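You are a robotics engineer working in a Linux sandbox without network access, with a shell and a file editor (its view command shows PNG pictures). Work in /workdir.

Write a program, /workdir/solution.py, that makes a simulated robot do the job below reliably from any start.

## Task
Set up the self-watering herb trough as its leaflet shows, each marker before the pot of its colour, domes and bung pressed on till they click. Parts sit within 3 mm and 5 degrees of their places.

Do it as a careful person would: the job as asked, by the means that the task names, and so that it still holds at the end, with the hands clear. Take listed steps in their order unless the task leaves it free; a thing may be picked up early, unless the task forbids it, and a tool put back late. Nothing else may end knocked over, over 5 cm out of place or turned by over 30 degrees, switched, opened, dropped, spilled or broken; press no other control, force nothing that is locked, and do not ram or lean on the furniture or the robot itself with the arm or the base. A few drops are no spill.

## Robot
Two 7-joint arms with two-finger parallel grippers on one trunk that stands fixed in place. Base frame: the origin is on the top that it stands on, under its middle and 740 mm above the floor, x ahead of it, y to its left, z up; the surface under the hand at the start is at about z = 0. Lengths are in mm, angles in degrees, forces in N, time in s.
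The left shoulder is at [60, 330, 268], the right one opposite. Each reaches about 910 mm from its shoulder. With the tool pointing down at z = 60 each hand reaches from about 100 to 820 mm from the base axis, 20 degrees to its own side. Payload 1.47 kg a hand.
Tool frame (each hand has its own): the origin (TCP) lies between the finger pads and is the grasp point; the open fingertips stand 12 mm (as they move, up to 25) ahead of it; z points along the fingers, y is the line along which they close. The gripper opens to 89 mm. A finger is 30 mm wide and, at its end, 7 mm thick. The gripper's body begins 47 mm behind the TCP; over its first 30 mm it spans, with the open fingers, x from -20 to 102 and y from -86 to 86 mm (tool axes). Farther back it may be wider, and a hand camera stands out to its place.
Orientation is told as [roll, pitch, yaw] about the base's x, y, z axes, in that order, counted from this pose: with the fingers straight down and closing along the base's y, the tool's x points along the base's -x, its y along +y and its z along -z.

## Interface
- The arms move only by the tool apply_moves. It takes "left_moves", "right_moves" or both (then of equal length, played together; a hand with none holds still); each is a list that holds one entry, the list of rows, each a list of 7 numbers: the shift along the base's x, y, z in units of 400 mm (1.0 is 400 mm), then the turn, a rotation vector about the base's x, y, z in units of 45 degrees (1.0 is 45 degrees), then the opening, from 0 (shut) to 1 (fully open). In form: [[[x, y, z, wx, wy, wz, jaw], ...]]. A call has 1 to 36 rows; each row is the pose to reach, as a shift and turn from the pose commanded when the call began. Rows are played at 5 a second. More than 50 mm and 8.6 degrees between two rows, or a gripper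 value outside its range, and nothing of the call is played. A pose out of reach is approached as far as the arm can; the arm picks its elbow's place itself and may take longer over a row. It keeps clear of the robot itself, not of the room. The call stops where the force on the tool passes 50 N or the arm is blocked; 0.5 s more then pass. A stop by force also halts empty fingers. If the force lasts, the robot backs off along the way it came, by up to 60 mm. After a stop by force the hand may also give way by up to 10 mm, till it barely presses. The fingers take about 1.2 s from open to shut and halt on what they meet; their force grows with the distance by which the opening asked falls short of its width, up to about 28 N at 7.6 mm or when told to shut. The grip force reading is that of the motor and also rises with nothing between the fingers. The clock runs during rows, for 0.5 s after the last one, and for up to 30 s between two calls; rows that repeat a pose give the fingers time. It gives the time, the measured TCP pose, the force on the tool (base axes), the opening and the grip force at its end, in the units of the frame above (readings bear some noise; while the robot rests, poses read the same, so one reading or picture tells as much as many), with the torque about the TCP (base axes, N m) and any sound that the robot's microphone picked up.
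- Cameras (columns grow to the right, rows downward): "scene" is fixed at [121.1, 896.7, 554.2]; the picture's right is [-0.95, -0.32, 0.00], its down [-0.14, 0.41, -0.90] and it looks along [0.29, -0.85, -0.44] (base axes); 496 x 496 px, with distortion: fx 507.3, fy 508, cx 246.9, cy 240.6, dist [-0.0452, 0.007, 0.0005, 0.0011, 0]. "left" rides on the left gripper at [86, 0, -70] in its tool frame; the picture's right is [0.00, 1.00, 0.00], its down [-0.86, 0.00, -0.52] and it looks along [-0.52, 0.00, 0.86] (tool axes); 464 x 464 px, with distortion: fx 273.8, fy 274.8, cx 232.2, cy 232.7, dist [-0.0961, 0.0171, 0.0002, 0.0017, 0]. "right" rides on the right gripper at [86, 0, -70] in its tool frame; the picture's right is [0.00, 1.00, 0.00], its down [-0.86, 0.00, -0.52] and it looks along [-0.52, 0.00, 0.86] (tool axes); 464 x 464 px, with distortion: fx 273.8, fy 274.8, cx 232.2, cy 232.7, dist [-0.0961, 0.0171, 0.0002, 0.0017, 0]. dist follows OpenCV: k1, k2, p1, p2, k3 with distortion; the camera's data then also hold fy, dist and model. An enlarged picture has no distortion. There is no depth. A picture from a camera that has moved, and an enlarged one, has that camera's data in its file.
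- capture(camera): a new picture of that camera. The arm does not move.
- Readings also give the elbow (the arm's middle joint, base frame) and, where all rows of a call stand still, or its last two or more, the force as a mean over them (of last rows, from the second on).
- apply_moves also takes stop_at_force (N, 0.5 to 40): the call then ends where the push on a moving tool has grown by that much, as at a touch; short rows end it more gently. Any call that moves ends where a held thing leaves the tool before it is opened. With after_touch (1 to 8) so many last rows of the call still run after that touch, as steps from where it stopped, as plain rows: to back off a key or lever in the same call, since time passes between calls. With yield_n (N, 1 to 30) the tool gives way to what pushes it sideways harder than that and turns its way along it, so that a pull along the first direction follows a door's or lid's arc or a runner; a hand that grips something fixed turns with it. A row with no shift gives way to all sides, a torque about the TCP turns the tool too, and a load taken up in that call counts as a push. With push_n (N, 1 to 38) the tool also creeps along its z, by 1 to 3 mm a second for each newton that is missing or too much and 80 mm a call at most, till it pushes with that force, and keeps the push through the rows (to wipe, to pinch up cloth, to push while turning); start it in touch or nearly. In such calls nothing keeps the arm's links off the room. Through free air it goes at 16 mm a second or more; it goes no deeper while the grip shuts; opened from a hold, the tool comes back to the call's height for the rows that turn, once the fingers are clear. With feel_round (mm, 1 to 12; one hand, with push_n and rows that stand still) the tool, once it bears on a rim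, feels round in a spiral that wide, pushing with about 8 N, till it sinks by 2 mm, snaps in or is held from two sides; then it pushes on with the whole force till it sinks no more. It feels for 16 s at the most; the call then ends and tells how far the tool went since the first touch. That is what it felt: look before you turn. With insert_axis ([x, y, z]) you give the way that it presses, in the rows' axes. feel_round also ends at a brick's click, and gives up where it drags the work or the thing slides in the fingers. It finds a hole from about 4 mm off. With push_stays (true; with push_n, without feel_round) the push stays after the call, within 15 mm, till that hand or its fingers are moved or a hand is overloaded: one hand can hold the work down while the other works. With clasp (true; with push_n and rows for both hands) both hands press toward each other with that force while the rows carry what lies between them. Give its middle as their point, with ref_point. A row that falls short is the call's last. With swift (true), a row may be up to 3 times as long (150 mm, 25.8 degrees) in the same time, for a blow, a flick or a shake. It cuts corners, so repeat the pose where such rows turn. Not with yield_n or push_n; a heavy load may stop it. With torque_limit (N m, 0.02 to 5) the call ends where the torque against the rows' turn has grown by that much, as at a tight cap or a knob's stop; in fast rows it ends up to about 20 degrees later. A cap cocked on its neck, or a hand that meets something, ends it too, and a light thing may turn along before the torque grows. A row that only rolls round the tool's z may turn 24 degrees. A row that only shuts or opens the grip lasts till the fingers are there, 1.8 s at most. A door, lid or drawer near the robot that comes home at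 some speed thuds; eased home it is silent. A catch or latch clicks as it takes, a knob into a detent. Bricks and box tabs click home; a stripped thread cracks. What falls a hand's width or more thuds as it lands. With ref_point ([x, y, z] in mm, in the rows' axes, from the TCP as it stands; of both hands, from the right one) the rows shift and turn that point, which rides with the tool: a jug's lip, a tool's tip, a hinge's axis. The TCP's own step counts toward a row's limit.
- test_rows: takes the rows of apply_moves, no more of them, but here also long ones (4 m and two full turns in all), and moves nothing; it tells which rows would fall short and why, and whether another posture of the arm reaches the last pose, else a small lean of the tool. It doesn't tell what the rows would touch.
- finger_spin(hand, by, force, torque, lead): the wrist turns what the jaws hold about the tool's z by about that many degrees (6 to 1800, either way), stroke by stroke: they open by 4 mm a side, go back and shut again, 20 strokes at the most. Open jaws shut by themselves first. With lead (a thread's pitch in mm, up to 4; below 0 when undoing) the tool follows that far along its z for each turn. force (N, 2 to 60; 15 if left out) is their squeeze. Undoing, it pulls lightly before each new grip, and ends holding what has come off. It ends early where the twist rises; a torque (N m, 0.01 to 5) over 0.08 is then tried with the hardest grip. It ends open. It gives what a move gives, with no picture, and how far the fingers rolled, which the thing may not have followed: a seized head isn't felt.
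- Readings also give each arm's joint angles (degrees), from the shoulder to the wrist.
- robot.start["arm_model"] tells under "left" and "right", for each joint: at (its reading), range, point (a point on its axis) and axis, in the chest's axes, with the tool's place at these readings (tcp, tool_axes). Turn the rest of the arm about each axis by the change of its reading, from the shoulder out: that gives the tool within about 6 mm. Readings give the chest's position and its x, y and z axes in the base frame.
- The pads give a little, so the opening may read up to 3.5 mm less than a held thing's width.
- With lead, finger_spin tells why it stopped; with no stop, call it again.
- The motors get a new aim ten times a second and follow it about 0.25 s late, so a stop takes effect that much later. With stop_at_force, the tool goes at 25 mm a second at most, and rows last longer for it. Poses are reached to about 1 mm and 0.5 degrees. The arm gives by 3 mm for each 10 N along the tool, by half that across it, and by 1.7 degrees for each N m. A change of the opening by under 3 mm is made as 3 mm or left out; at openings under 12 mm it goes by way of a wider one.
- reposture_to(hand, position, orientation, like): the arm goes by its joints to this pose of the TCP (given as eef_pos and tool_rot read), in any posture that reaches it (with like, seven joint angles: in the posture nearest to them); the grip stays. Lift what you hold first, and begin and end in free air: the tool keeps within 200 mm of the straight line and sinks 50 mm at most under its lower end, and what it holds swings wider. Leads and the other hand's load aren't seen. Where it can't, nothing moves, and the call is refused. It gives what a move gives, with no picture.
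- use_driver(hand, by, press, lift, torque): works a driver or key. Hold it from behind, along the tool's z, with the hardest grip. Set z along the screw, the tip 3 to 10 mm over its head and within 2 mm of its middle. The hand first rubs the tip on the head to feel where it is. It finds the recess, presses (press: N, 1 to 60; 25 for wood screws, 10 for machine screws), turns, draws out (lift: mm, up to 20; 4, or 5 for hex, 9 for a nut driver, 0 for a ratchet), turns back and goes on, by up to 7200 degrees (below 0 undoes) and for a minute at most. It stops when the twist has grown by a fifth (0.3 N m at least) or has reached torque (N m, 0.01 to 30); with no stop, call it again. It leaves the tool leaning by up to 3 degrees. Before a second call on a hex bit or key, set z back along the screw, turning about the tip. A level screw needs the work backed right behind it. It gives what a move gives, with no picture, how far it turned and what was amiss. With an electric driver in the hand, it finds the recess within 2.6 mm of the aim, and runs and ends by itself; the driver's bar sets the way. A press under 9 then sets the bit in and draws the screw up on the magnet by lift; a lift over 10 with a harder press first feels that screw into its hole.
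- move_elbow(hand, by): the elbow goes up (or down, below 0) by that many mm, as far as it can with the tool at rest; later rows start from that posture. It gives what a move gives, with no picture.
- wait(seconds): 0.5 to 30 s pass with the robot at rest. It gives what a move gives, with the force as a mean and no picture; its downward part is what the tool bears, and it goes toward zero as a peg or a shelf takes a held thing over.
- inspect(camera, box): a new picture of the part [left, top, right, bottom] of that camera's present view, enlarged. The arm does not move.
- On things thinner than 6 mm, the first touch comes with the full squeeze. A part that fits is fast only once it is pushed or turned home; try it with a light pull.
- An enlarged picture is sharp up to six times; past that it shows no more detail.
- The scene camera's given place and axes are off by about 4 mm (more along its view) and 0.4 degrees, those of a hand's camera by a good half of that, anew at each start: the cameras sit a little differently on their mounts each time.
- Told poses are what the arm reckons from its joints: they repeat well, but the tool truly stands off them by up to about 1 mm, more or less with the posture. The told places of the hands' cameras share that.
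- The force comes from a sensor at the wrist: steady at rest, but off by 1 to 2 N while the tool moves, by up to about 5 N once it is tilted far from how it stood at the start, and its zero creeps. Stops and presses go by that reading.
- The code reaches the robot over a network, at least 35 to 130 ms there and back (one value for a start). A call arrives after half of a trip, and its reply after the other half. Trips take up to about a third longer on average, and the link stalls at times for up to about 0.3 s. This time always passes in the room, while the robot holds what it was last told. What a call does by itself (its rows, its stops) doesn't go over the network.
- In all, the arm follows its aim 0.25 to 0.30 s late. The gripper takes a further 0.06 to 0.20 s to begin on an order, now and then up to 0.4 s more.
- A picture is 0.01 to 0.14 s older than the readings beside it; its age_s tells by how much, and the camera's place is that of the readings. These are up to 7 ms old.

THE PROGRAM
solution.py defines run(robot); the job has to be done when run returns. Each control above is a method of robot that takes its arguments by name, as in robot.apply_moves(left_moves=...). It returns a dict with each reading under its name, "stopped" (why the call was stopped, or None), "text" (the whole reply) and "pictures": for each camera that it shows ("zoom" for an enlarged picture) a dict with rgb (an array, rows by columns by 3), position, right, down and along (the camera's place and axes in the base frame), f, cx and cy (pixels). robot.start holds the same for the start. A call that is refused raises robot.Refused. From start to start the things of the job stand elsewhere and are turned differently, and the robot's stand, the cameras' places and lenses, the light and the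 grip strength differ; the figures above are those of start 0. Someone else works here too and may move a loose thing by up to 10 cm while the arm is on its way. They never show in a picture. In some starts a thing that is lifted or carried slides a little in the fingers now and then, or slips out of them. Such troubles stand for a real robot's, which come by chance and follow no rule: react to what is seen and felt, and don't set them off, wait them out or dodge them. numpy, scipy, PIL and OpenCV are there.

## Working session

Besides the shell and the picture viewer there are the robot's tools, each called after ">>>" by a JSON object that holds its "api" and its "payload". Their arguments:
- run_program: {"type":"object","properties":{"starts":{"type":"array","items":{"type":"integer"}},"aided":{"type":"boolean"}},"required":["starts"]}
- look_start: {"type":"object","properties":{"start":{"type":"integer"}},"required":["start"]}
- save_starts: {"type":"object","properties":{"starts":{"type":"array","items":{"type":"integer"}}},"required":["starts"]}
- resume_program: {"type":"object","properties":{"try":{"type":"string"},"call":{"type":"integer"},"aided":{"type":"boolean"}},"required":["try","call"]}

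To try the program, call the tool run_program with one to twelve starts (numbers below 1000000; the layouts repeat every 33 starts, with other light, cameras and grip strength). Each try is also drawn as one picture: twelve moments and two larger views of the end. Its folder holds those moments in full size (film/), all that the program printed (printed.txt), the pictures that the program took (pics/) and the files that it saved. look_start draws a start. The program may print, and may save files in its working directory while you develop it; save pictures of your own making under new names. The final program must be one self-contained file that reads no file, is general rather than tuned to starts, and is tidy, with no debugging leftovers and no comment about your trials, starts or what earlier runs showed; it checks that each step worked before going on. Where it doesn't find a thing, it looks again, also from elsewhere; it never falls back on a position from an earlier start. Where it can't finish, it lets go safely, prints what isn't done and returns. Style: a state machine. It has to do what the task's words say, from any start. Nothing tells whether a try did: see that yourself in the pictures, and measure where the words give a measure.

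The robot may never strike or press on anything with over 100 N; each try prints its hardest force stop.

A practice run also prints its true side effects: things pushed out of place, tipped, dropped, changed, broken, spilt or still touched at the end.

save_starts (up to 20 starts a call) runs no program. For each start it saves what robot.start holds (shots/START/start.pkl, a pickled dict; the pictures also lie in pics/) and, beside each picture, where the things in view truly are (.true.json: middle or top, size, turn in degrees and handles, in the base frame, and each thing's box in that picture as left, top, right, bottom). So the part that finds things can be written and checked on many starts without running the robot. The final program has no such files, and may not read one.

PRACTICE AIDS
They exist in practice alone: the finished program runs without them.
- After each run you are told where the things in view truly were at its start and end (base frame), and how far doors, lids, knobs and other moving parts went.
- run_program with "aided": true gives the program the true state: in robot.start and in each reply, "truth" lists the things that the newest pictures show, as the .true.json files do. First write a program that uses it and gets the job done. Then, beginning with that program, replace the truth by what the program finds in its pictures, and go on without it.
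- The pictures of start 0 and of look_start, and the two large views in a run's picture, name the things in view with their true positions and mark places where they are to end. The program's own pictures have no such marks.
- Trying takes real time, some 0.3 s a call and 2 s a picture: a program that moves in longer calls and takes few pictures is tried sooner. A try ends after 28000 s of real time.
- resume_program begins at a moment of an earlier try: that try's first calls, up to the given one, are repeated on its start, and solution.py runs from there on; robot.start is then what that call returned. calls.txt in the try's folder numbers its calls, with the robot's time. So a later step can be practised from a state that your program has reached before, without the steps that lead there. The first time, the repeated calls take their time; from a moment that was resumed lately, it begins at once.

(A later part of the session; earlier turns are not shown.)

```bash
cd /workdir; ls; wc -l src/*.py dev/*.py; cat dev/build.sh
```

```text
__pycache__
dev
pics
runs
shots
solution.py
src
start0
    81 src/10_geom.py
    85 src/20_shapes.py
   171 src/30_vision.py
   115 src/40_parts.py
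   228 src/50_arm.py
   144 src/60_plan.py
   170 src/70_find.py
    20 src/75_fit.py
   560 src/80_job.py
    41 dev/d1.py
    21 dev/d2.py
    17 dev/d3.py
    22 dev/d4.py
    17 dev/data.py
    46 dev/dv.py
    26 dev/findtest.py
    68 dev/fit0.py
    25 dev/fitdeck.py
    23 dev/heldtest.py
    68 dev/hooks.py
    18 dev/kin.py
    15 dev/leaf.py
    54 dev/lib0.py
    15 dev/mont.py
    13 dev/ov.py
     5 dev/ovs.py
    29 dev/plantest.py
    11 dev/survey_only.py
  2108 total
#!/bin/bash
# usage: build.sh AIDED VERBOSE [extra.py]
cd /workdir; cat src/[0-9]*.py > solution.py
echo -e "\nAIDED=$1; VERBOSE=$2; TAILPAD=0" >> solution.py; cat dev/hooks.py $3 >> solution.py; python -m py_compile solution.py
```

```bash
cd /workdir; cat src/80_job.py
```

```text
# ---------------------------------------------------------------- the job

# Radius, bearing (outward) and height round the arm's own shoulder.
PARK, TUCK = (400, 45, 400), (380, 115, 400)
LOOKOUTS = ([PARK, (460, 10, 400), (460, -35, 400), (290, -45, 400), (290, 25, 400)],
            [(300, 75, 360), (520, 35, 380), (400, -10, 360), (400, -55, 360), (260, -10, 340)])
SEARCH_ORDER = (TROUGH, DECK, LEAFLET, POT, DOME, FLOAT, BUNG, MARKER, WICK)
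TRIES, AIMS, SURVEYS, REVIEWS = 7, 4, 16, 4
ROCKER, UPRIGHT = (0, 0, 6), 3.3    # a marker rocks about this point in its slot; the lean it may have


def around(kind, T, margin):
    a, b, _, height = kind.size
    return apply(T, box_points((-a - margin, -b - margin, 0), (a + margin, b + margin, height), 400))


class Job:
    """A state machine: each state is a method that returns the next one."""

    def __init__(self, robot):
        self.link = Link(robot)
        self.arms = [Arm(self.link, "left"), Arm(self.link, "right")]
        self.steps, self.loose, self.fixtures, self.ghosts = leaflet_steps(), [], [], []
        self.trough = self.step = self.plan = self.part = self.arm = None
        self.held = self.gripped = None     # the part's pose in the tool's frame: seen, and as taken
        self.surveys = self.reviews = self.aims = self.clicks = 0

    # what is known

    @property
    def deck(self):
        return self.steps[0].part

    def seated(self):
        return [step.part for step in self.steps if step.part]

    def beneath(self, step):
        """The step whose part this one's part goes over."""
        lower = {DOME: POT, POT: WICK}.get(step.kind)
        return next((s for s in self.steps if s.kind is lower and gap(s.seat, step.seat) < 1), None)

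    def base(self):
        return (self.deck or self.trough).pose

    def target(self):
        return self.base() @ self.plan.seat

    def place_deck(self, T):
        """The trough and all that is in it go with the deck."""
        self.trough.pose = T @ inv(self.steps[0].seat)
        for step in self.steps:
            if step.part:
                step.part.pose = T if step.kind is DECK else T @ step.seat

    def level_trough(self):
        self.place_deck(standing(*self.trough.pose[:2, 3], LEDGE, yaw_of(self.trough.pose)))

    def feet(self):
        return np.array([arm.shoulder[:2] for arm in self.arms] + [(0, 0)])

    def room(self, arm, but=None):
        prisms = [post(arm.shoulder[:2], 62, 330), post(arm.far_shoulder[:2], 85, 700),
                  post((0, 0), 47, 70), post((0, 0), 30, 700), *self.fixtures]
        parts = [p for p in (self.trough, *self.loose, *self.seated()[1:]) if p not in (None, but)]
        return Room(prisms + [prism for p in parts for prism in prisms_of(p)])

    def rooms(self, but):
        return {arm: self.room(arm, but) for arm in self.arms}

    def holding(self):
        return abs(self.arm.read("opening") - self.plan.width + 1) < 4

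    # planning

    def plans(self, step):
        plans = [plan for p in self.loose if (p.kind, p.herb) == (step.kind, step.herb)
                 for plan in plans_for(self.rooms(p), p, self.base(), step.seat)]
        return sorted(plans, key=lambda plan: plan.cost)

    def relays(self, part, sockets):
        """Plans that stand a marker in a free socket, to be taken anew from there."""
        rooms, plans = self.rooms(part), []
        for socket in sockets:
            waiting = Part(part.kind, self.base() @ socket)
            onward = min(plan.cost for plan in plans_for(rooms, waiting, self.base(), self.step.seat))
            plans += [replace(plan, cost=plan.cost + onward + 5)
                      for plan in plans_for(rooms, part, self.base(), socket)]
        return plans

    def feasible(self, plan):
        take, leave = plan.part.pose @ plan.grasp, self.base() @ plan.seat @ plan.grasp
        self.make_way(plan.arm, take, leave)
        if plan.arm.leaning:
            self.park(plan.arm)
        return plan.arm.reaches([take, leave], leave[2, 3] + plan.part.kind.travel + 60)

    # getting about

    def travel(self, arm, T):
        points = hand_points(arm.jaw)
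        if arm is self.arm and self.held is not None:
            points = np.vstack([points, apply(self.held, part_points(self.part.kind))])
        return arm.play(best_route(arm, self.room(arm), T, points))

    def park(self, arm, places=(PARK, TUCK)):
        if arm.leaning or all(norm((arm.tool - arm.lookout(*p))[:3, 3]) > 20 for p in places):
            self.travel(arm, arm.lookout(*places[0]))
            if arm is not self.arm or self.held is None:
                arm.reposture(arm.lookout(*places[0]))

    def make_way(self, arm, *poses):
        """Parks the other arm, farther back if one of the poses lies near its shoulder."""
        near = any(norm(T[:2, 3] - arm.far_shoulder[:2]) < 300 for T in poses)
        self.park(self.arms[arm is self.arms[0]], (TUCK,) if near else (PARK, TUCK))

    def bring(self, arm, T):
        """Moves the hand to the pose; tells whether it got there."""
        self.make_way(arm, T)
        return not self.travel(arm, T) or not self.travel(arm, T)

    def lower(self, T, travel, proud):
        """Sinks the held part till it bears, feeling for the way in; tells whether it is home."""
        arm = self.arm

        def height():
            return (arm.tool @ self.held - T)[2, 3]

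        seat = T @ inv(self.held)
        above = raised(seat, travel + 6)
        arm.play(between(arm.asked, above, 5) + between(above, raised(seat, -5), 2.5), stop_at_force=11)
        note("in", (arm.tool @ self.held - T)[:3, 3])
        if self.holding() and height() > proud:
            arm.play([arm.asked], push_n=10, feel_round=3, insert_axis=[0, 0, -1])
            if 2 < height() < travel - 3:
                arm.move(raised(arm.asked, -height() - 4), 2.5, stop_at_force=11)
            note("in", (arm.tool @ self.held - T)[:3, 3])
        if self.holding() and -4 < height() < proud and gap(arm.tool @ self.held, T) < 5:
            return True
        arm.move(raised(arm.asked, travel + 10 - height()), 8)
        return False

    def let_go(self):
        self.held = None
        self.arm.grip(max(self.plan.width + 8, 15))
        self.arm.move(raised(self.arm.asked, 65), 20)

    # seeing

    def screens(self, arm, part=None):
        """What may hide the part from that arm's camera."""
        screens = []
        if part:
            others = [p for p in [self.trough, *self.loose, *self.seated()] if p is not part]
            screens = [(p.kind.shape, p.pose) for p in others if gap(p.pose, part.pose) < 220]
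        if part in self.loose and part.kind in IN_BLOCKS:
            screens.append((HOLDER, part.pose))
        if arm is self.arm and self.held is not None and part is not self.part:
            screens.append((self.part.kind.shape, arm.tool @ self.held))
        return screens

    def fit(self, view, part, reach, pivot=(0, 0, 0)):
        """Measures a part that stands about where it is thought to; None if it isn't there."""
        kind, views = part.kind, [view.behind(self.screens(self.arm, part))]
        turns = np.array([0, -1, 1, -2, 2]) * reach / 5 if kind.period else (0,)
        starts = [moved(part.pose, turn=(0, 0, t), pivot=pivot) for t in turns]
        T, _ = search(views, kind.shape, starts, reach, max(1.0, reach / 12))
        tilt = 1.0 if kind in IN_BLOCKS else 0.2
        T, share = refine(views, kind.shape, T, (3, 3, 0.8, tilt, tilt, 3 if kind.period else 0),
                          prior=part.pose, pivot=pivot)
        score = match(views, kind.shape, T)
        note("sight", kind, views, T, part.pose, score, share)
        return T if share > 0.45 and score > 0.35 else None

    def gone(self, view, part):
        """Whether the view shows the part's place without the part."""
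        view = view.behind(self.screens(self.arm, part))
        if len(view.trace(part.kind.shape, part.pose)[0]) < 30:
            return False
        score = search([view], part.kind.shape, [part.pose], 2, 1)[1]
        note("there", part.kind, score)
        return score < 0.3

    def sight(self, part):
        """Looks at a part, more widely if it isn't where it was."""
        for reach in (6, 20):
            T = self.fit(self.arm.look(around(part.kind, part.pose, reach + 2)), part, reach)
            if T is not None:
                part.pose = T
                return True
        return False

    def sight_trough(self):
        """Measures the trough from above, with the hand turned as for the deck."""
        arm, facing = self.arm, yaw_of(self.target() @ self.plan.grasp)
        arm.jaw = 0
        self.level_trough()
        self.bring(arm, viewpoint(apply(self.trough.pose, (0, 0, RIM)), facing, 290))
        found = self.sight(self.trough)
        self.level_trough()
        return found

    def sight_seat(self, view, seat, reach):
        """Measures the deck round the seat."""
        self.level_trough()
        T = self.fit(view, self.deck, reach, (*seat[:2, 3], PLATE))
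        if T is not None:
            self.place_deck(T)
        return T is not None

    def sight_held(self, view):
        """Measures how the part sits in the fingers, where it may have slid."""
        kind, tool = self.part.kind, self.arm.tool
        views, shape = [view.behind(self.screens(self.arm, self.part))], kind.shape
        prior, axes = tool @ self.gripped, tool[:3, :3]
        pads = apply(inv(self.gripped), (0, 0, fingertip(self.plan.width) - 8))
        twist, across = 1.0 if kind.period else 0, np.cross(axes[:, 1], UP)
        T, _ = search(views, shape, [prior], 2.25, 0.75, [across])
        T, share = refine(views, shape, T, (1.0, 0.4, 0.5, 0.5, 1.2, twist), prior=prior, axes=axes,
                          pivot=pads)
        score = match(views, shape, T)
        starts = [moved(prior, -6 * UP, axes[:, 1] * t, pads) for t in range(-12, 13, 3)]
        slid, _ = search(views, shape, starts, (5, 10), 1.25, [across, UP])
        slid, slid_share = refine(views, shape, slid, (2.5, 0.4, 4, 0.5, 4, twist), axes=axes, pivot=pads)
        slid_score = match(views, shape, slid)
        note("slid", kind, views, slid, prior, slid_score, slid_share)
        if slid_score > score + 0.07:
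            T, share, score = slid, slid_share, slid_score
        note("held", kind, views, T, prior, score, share)
        if share < 0.4 or score < 0.3:
            return False
        self.held = inv(tool) @ T
        if T is slid:
            self.gripped = self.held
        return True

    def look_at_held(self):
        return self.arm.look(around(self.part.kind, self.arm.tool @ self.held, 12))

    def look_at_seat(self, seat, *more):
        if self.deck is None:
            return self.arm.look()
        spot = self.deck.pose @ standing(*seat[:2, 3], PLATE)
        return self.arm.look(np.vstack([apply(spot, box_points((-42, -42, 0), (42, 42, 0), 90)), *more]))

    def examine(self, part, seat):
        """Measures a part in its seat. True if it sits well, False if not, None if it isn't there."""
        kind = part.kind
        view = self.look_at_seat(seat, around(kind, self.base() @ seat, 8))
        if kind is not DECK:
            self.sight_seat(view, seat, 2)
        home = part.pose = self.base() @ seat
        T = self.fit(view, part, 6)
        if T is None:
            return None
        if kind is DECK:
            T = fit_deck([view], T)
        off = apply(inv(home), apply(T, kind.hold)) - kind.hold
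        if kind is MARKER:
            T = fit_lean([view.behind(self.screens(self.arm, part))], home)
        note("off", off, tilt_of(inv(home) @ T), kind, T)
        part.pose = T
        return (norm(off[:2]) < 4 and off[2] < kind.proud
                and tilt_of(inv(home) @ T) < (1.2 if kind is DECK else UPRIGHT))

    def visit(self, step):
        """Examines the part of a finished step from where it shows best, then from elsewhere."""
        part, options = step.part, []
        top = apply(part.pose, (0, 0, part.kind.size[3]))
        points = apply(part.pose, part_points(part.kind))
        for arm, facing in itertools.product(self.arms, range(0, 360, 20)):
            T = viewpoint(top, facing, 210)
            eye, hidden = (T @ MOUNT)[:3, 3], np.zeros(len(points), bool)
            for shape, S in self.screens(arm, part):
                hidden |= shape.hides(apply(inv(S), points), apply(inv(S), eye))
            cost = (arm.strain(T) + 4 * hidden.mean() + (arm is not self.arm)
                    + abs(arm.polar(T)[2] - arm.polar(arm.tool)[2]) / 300
                    + 2 * (part.kind is MARKER) * abs(T[:3, 0] @ part.pose[:3, 0]))
            options.append((cost, facing, arm, T))
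        options.sort(key=lambda option: option[0])
        others = [option for option in options if abs(wrap(option[1] - options[0][1])) > 50]
        for _, _, self.arm, T in (options[0], others[0]):
            self.bring(self.arm, T)
            sits = self.examine(part, step.seat)
            if sits:
                break
        return sits

    def take_stock(self, views):
        """Finds the trough, the leaflet and all loose parts; tells whether all were there."""
        chart, found, complete = Chart(views, self.feet()), [], True
        wanted = [(TROUGH, ""), (LEAFLET, "")] + [
            (step.kind, step.herb) for step in self.steps
            if not step.part and not (step is self.step and self.held is not None)]
        inside = [p for p in self.loose if p not in self.ghosts
                  and self.trough and overlap(p, self.trough)]
        for p in inside:
            wanted.remove((p.kind, p.herb))
        for kind, herb in sorted(dict.fromkeys(wanted), key=lambda w: SEARCH_ORDER.index(w[0])):
            ghosts = [p.pose for p in self.ghosts if p.kind is kind]
            parts = chart.find(kind, herb, wanted.count((kind, herb)), found, ghosts)
            found += parts
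            complete &= len(parts) == wanted.count((kind, herb))
        self.loose = inside + [p for p in found if p.kind not in (TROUGH, LEAFLET)]
        self.fixtures += [prism for p in found for prism in fixed_prisms(p)]
        for p in found:
            if p.kind is TROUGH:
                front = yaw_of(self.trough.pose) if self.trough else -90
                p.pose = standing(*p.pose[:3, 3], front + wrap(yaw_of(p.pose) - front, 180))
                self.trough = p
                self.level_trough()
        note("stock", found, complete)
        return complete

    # states: finding and choosing

    def begin(self):
        for arm in sorted(self.arms, key=lambda arm: -arm.side * arm.tool[1, 3]):
            if not arm.reposture(arm.lookout(*PARK)):
                self.park(arm)
            arm.grip(JAW)
            if not arm.calibrate():
                self.travel(arm, arm.lookout(300, 60, 300))
                arm.calibrate()
                self.park(arm)
        return self.survey

    def survey(self):
        self.surveys += 1
        views = []
        for lookouts in LOOKOUTS:
            for arm in sorted(self.arms, key=lambda arm: arm is not self.arm):
                if arm is not self.arm or self.held is None:
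                    arm.grip(0)
                for lookout in lookouts:
                    self.bring(arm, arm.lookout(*lookout))
                    views.append(arm.look().behind(self.screens(arm)))
                    note("survey", arm, views[-1])
            if self.take_stock(views):
                break
        if self.trough is None or self.surveys > SURVEYS:
            return self.finish
        return self.choose if self.held is None else self.carry

    def choose(self):
        todo = [step for step in self.steps if not step.part]
        if not todo:
            return self.review
        if max(step.tries for step in todo) >= TRIES:
            return self.finish
        markers = [step for step in todo if step.kind is MARKER is todo[0].kind]
        options = [(self.plans(step), step) for step in markers or todo[:1]]
        if self.step in markers and gap(self.part.pose, self.base() @ self.step.seat) < 5:
            options = [option for option in options if option[1] is self.step]
        plans, self.step = max(options, key=lambda option: option[0][0].cost if option[0] else np.inf)
        self.step.tries += 1
        if not plans:
            return self.survey
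        plans += self.relays(plans[0].part, [step.seat for step in markers if step is not self.step])
        plans.sort(key=lambda plan: plan.cost + 3 * self.step.failed.count(plan.way))
        for plan in plans[:12]:
            if plan.cost < 100 and self.feasible(plan):
                self.plan, self.arm, self.part = plan, plan.arm, plan.part
                return self.locate
        return self.finish

    def locate(self):
        arm, part = self.arm, self.part
        if part.kind is DECK and not self.sight_trough():
            return self.survey
        arm.jaw = JAW if part.kind is DECK else self.plan.width + 16
        if not self.bring(arm, raised(part.pose @ self.plan.grasp, 170 if part.kind is DECK else 65)):
            self.step.failed += (self.plan.way,)
            return self.choose
        if self.sight(part):
            return self.take
        self.ghosts.append(part)
        return self.survey

    # states: moving a part

    def take(self):
        arm, part, kind = self.arm, self.part, self.part.kind
        arm.jaw = self.plan.width + 16
        if tilt_of(part.pose) < 2.5:
            part.pose = standing(*apply(part.pose, kind.hold), yaw_of(part.pose)) @ inv(pose(kind.hold))
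        T = part.pose @ self.plan.grasp
        if (arm.move(raised(T, kind.size[3] - kind.hold[2] + 6))
                or self.gone(arm.look(around(kind, part.pose, 4)), part)
                or arm.move(T, stop_at_force=8)):
            return self.back_off
        arm.grip(self.plan.width - 9)
        if not self.holding():
            return self.back_off
        self.held = inv(arm.tool) @ part.pose
        self.held[1, 3] -= apply(self.held, kind.hold)[1]
        self.gripped, self.aims, self.clicks = self.held, 0, self.link.clicks
        self.loose.remove(part)
        in_slot = (kind is MARKER and norm((part.pose - self.target())[:3, 3]) < 3
                   and norm(turn_between(part.pose, self.target())) < 12)
        return self.straighten if in_slot else self.lift

    def straighten(self):
        """Rocks a leaning marker just past upright, where the slot's wall holds it."""
        turn = self.target()[:3, 0] * (turn_between(self.part.pose, self.target()) @ self.target()[:3, 0])
        T = moved(self.part.pose, turn=turn + 1.5 * unit(turn), pivot=(0, 0, 1))
        self.arm.move(T @ inv(self.held), 1.5)
        return self.release

    def lift(self):
        T = self.arm.asked
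        if self.arm.move(raised(T, 25), 8, settle=0) or self.arm.move(raised(T, 70)):
            return self.check_grip
        return self.carry if self.sight_held(self.look_at_held()) else self.check_grip

    def carry(self):
        kind, target = self.part.kind, self.target()
        tallest = max([RIM] + [p.pose[2, 3] + p.kind.size[3] for p in self.seated()])
        rise = max(kind.travel + 55, tallest + 10 - target[2, 3])
        arrived = self.bring(self.arm, raised(target @ inv(self.held), rise))
        return self.aim if arrived and self.holding() else self.check_grip

    def aim(self):
        seat, lower = self.plan.seat, self.beneath(self.step)
        view = self.look_at_seat(seat, around(self.part.kind, self.target(), 0)[::2])
        if self.deck is None:
            if self.gone(view, self.trough):
                return self.put_back
        elif not (self.sight_seat(view, seat, 6) or self.sight_seat(view, seat, 20)):
            return self.survey
        if lower and self.gone(view, lower.part):
            return self.put_back
        if not self.sight_held(self.look_at_held()):
            return self.check_grip
        if self.arm.move(raised(self.target() @ inv(self.held), self.part.kind.travel + 8)):
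            return self.check_grip
        return self.insert

    def insert(self):
        kind = self.part.kind
        view = self.look_at_seat(self.plan.seat, around(kind, self.arm.tool @ self.held, 4))
        if not self.sight_held(view):
            return self.check_grip
        if kind in IN_BLOCKS:
            self.sight_seat(view, self.plan.seat, 1)
        if self.lower(self.target(), kind.travel, kind.proud):
            return self.release
        return self.put_back if kind is DECK and self.holding() else self.check_grip

    def release(self):
        self.let_go()
        if self.part.kind is DECK:
            self.sight_trough()
        return self.verify

    def verify(self):
        sits = self.examine(self.part, self.plan.seat)
        if sits is None:
            return self.survey
        if not sits:
            self.loose.append(self.part)
            return self.choose
        return self.press if self.part.kind.clicks and self.link.clicks == self.clicks else self.done

    def press(self):
        part = self.part
        self.arm, T = plan_press(self.rooms(part), apply(part.pose, (0, 0, part.kind.size[3])), self.arm)
        arm = self.arm
        self.loose.append(part)
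        arm.grip(0)
        self.bring(arm, raised(T, 15))
        self.loose.remove(part)
        arm.move(raised(T, -5), 3, stop_at_force=4)
        for force in (15, 24, 32, 38, 38):
            if self.link.clicks == self.clicks:
                arm.play([arm.asked] * 6, push_n=force)
        arm.asked = arm.tool
        arm.move(raised(arm.asked, 75), 25)
        self.step.tries += 1
        if self.link.clicks > self.clicks:
            return self.done
        return self.verify if self.step.tries < TRIES else self.finish

    def done(self):
        if gap(self.plan.seat, self.step.seat) > 1:
            self.loose.append(self.part)
            return self.choose
        self.step.part = self.part
        if self.part.kind is DECK:
            self.place_deck(self.part.pose)
        return self.choose

    # states: when something goes amiss

    def check_grip(self):
        self.arm.play([self.arm.asked])
        self.aims += 1
        if not self.holding():
            return self.back_off
        return self.carry if self.aims < AIMS else self.put_back

    def back_off(self):
        """The hand is empty."""
        self.held = None
        self.arm.grip(self.plan.width + 16)
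        self.arm.move(raised(self.arm.asked, 70))
        return self.survey

    def set_down(self):
        """Returns the held part to where it was taken from."""
        self.bring(self.arm, raised(self.part.pose @ inv(self.held), 70))
        for _ in range(3):
            if not self.holding() or self.lower(self.part.pose, 18, 10):
                break
        else:
            self.arm.move(raised(self.arm.asked, -40), 4, stop_at_force=8)
        self.let_go()
        self.loose.append(self.part)

    def put_back(self):
        self.set_down()
        self.step.failed += (self.plan.way,)
        lower = self.beneath(self.step)
        return self.survey if lower and self.reopen(lower) else self.choose

    def reopen(self, step):
        """Takes a finished step up again, and those beneath it, if its part no longer sits well."""
        part, sits = step.part, self.visit(step)
        if sits:
            return False
        step.part = None
        if sits is not None:
            self.loose.append(part)
        elif self.beneath(step):
            self.reopen(self.beneath(step))
        return True

    # states: the end

    def review(self):
        self.reviews += 1
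        shown = [step for step in self.steps if step.kind in (FLOAT, BUNG, MARKER, DOME)]
        amiss = [step for step in sorted(shown, key=lambda s: s.seat[0, 3]) if self.reopen(step)]
        if not amiss or self.reviews >= REVIEWS:
            return self.finish
        return self.choose

    def finish(self):
        if self.held is not None:
            self.set_down()
        for arm in sorted(self.arms, key=lambda arm: arm is not self.arm):
            self.park(arm)
        left = [str(step) for step in self.steps if not step.part]
        print("Not done: " + ", ".join(left) if left else "The herb trough is set up.")
        return None


def run(robot):
    state = Job(robot).begin
    while state:
        state = state()
```

```bash
cd /workdir; cat dev/hooks.py; cat src/75_fit.py
```

```text
# ======== dev hooks
import pickle, time, traceback
np.set_printoptions(precision=1,suppress=True,linewidth=220)
LOG=[]; MOVES=[]; OV=[]; TRUTH=[None]; JOB=[None]; TXT=[]; SUM=[]
def say(*a): TXT.append(' '.join(map(str,a)))
def _draw(v,items):
    im=np.ascontiguousarray(v.rgb[:,:,::-1]).copy()
    for sh,T,c in items:
        for u in v.trace(sh,T)[1]: cv2.circle(im,tuple(int(x) for x in u*8),5,c,-1,cv2.LINE_AA,3)
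    return im
def _d(a,b): return f"{a[:3,3]-b[:3,3]} {turn_between(b,a)}"
KINDS_=[TROUGH,DECK,WICK,FLOAT,BUNG,POT,MARKER,DOME,LEAFLET]
NAMES={'stoneware trough':TROUGH,'trough deck':DECK,'wick stick':WICK,'level float':FLOAT,'filler bung':BUNG,'seedling dome':DOME,'herb trough leaflet':LEAFLET}
def _kind(n): return NAMES.get(n) or (POT if n.endswith('seedling pot') else MARKER if n.endswith('marker') else None)
def _true(kind,T):
    c=apply(T,(0,0,kind.size[3]/2)); tt=[t for t in TRUTH[0] or [] if _kind(t['name']) is kind]
    if not tt: return None,''
    t=min(tt,key=lambda t:norm(c-t['centre'])); return t,f" TRUE err {c-t['centre']} tilt {tilt_of(T):.1f}/{t['tilt']}"
PICS={}
def note(tag,*a):
    if tag in('sight','held','slid'):
        kind,views,T,guess,score,share=a; v=views[0]; t,e=_true(kind,T); j=JOB[0]
        if tag!='slid':
            im=_draw(v,[(kind.shape,T,(255,0,255))]); cv2.putText(im,f"{len(OV)} {tag} {kind.name} {score:.2f} {share:.2f}",(3,14),0,.5,(0,255,255),1)
            cv2.imwrite(f'ov_{len(OV):03d}.jpg',im); OV.append(0)
            LOG.append(dict(tag=tag,kind=kind.name,n=len(OV)-1,T=T,guess=guess,truth=t,tool=j.arm.tool,width=j.plan.width,views=[(v.picture,v.camera,[(next((k.name for k in KINDS_ if k.shape is s),None) or s.boxes,t) for s,t in v.screens])]))
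        say(f"   {tag} {kind.name} #{len(OV)-1} at {T[:3,3]} d {_d(T,guess)} sc {score:.2f} sh {share:.2f}{e}")
        if tag=='held' and norm(apply(T,kind.hold)-apply(guess,kind.hold))>2.5: SUM.append(f"slide{norm(apply(T,kind.hold)-apply(guess,kind.hold)):.0f}/{norm(turn_between(T,guess)):.0f}")
    elif tag=='survey': LOG.append(dict(tag=tag,hand=a[0].name,pic=a[1].picture,camera=a[1].camera,tool=a[0].tool,truth=TRUTH[0]))
    elif tag=='candidate': pass
    elif tag=='stock': say('   stock',a[1],*[f"{p.herb}{p.kind.name}({p.pose[0,3]:.0f},{p.pose[1,3]:.0f},{yaw_of(p.pose):.0f})" for p in a[0]]); a[1] or SUM.append('incomplete')
    else: say('  ',tag,*[_d(x,np.eye(4)) if getattr(x,'shape',0)==(4,4) else x for x in a])
_play=Arm.play
def play(self,poses,settle=2,**o):
    poses=list(poses); s=self.tool; r=_play(self,poses,settle,**o); l=self.link.last
    MOVES.append((self.name,s,poses[-1],self.tool,o,r,self.read('ft_force'),self.read('moment'),self.read('joint angles')))
    extra=[x for x in l['text'].split('\n') if not x.startswith(('left_','right_','chest','clock','head pan','truth')) and 'joints allow' not in x and x.strip()]
    if 'feel_round' in o: SUM.append('feel')
    if r and not o: SUM.append('['+r[:60]+']')
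    if VERBOSE or r or extra or o: say(f"     {self.name[0]} {l['clock']} n{len(poses)} {o or ''} err {_d(self.tool,poses[-1])} F {self.read('ft_force')} op {self.read('opening')} {self.read('gripper_force')}",*[x[:230] for x in extra])
    return r
Arm.play=play
class Spy:
    def __init__(self,r): self.r=r
    def __getattr__(self,k):
        f=getattr(self.r,k)
        if k not in('capture','inspect','test_rows'): return f
        def g(**a):
            x=f(**a)
            if k=='test_rows': say('   test',x['text'][:300])
            else: TRUTH[0]=x.get('truth')
            return x
        return g
NORMAL={'begin':'survey','survey':'choose','choose':'locate','locate':'take','take':'carry','carry':'aim','aim':'insert','insert':'release','release':'verify','verify':'done press','press':'done','done':'choose','finish':'None'}
def run(robot):
    job=JOB[0]=Job(Spy(robot)); state=job.begin; t0=time.time()
    try:
        while state:
            name=state.__name__; state=state(); nxt=state.__name__ if state else 'None'
            if nxt=='locate':
                G=job.plan.grasp; say(f"== {job.step} t={job.link.last['clock']} {job.arm.name} cost {job.plan.cost:.2f} w {job.plan.width} lean {np.degrees(np.arcsin(-G[2,0])):.0f} polar {job.arm.polar(job.part.pose@G).round()} {job.arm.polar(job.target()@G).round()} q {job.arm.read('joint angles').round()}")
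                SUM.append('|'+(job.step.herb[:1]+job.step.kind.name[:2])+(f"(c{job.plan.cost:.0f})" if job.plan.cost>4 else ''))
            elif nxt not in NORMAL.get(name,''): say(f'  >>> {name} -> {nxt} t={job.link.last["clock"]}'); SUM.append(f'{name}>{nxt}')
    except Exception: say(traceback.format_exc()); print(traceback.format_exc()[-900:])
    pickle.dump(LOG,open('log.pkl','wb')); pickle.dump(MOVES,open('moves.pkl','wb')); open('log.txt','w').write('\n'.join(TXT)+'\n')
    print(' '.join(SUM),'real',round(time.time()-t0))
# ---------------------------------------------------------------- how a part sits in its seat

def fit_deck(views, level):
    """The deck's pose, where an end or a side of it may lie on the trough's rim."""
    axes, rise = level[:3, :3], UP * (RIM - LEDGE) / 2
    starts = [level] + [moved(level, rise, axes @ turn)
                        for turn in ((0, 2.6, 0), (0, -2.6, 0), (7, 0, 0), (-7, 0, 0))]
    T, _ = search(views, DECK.shape, starts, 6, 1)
    return refine(views, DECK.shape, T, (3, 3, 2, 1, 1, 3))[0]


def fit_lean(views, home):
    """The pose of a marker that stands in its slot and may lean."""
    axes = home[:3, :3]
    starts = [moved(home, turn=axes[:, 0] * lean, pivot=ROCKER) for lean in np.arange(-9, 9.1, 0.75)]
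    T, _ = search(views, MARKER.shape, starts, 1.5, 0.75, [axes[:, 0]])
    return refine(views, MARKER.shape, T, (0.7, 0.1, 0.15, 4, 0.5, 1.5), (0.8, 0.6, 0.5), axes=axes,
                  pivot=ROCKER)[0]
```

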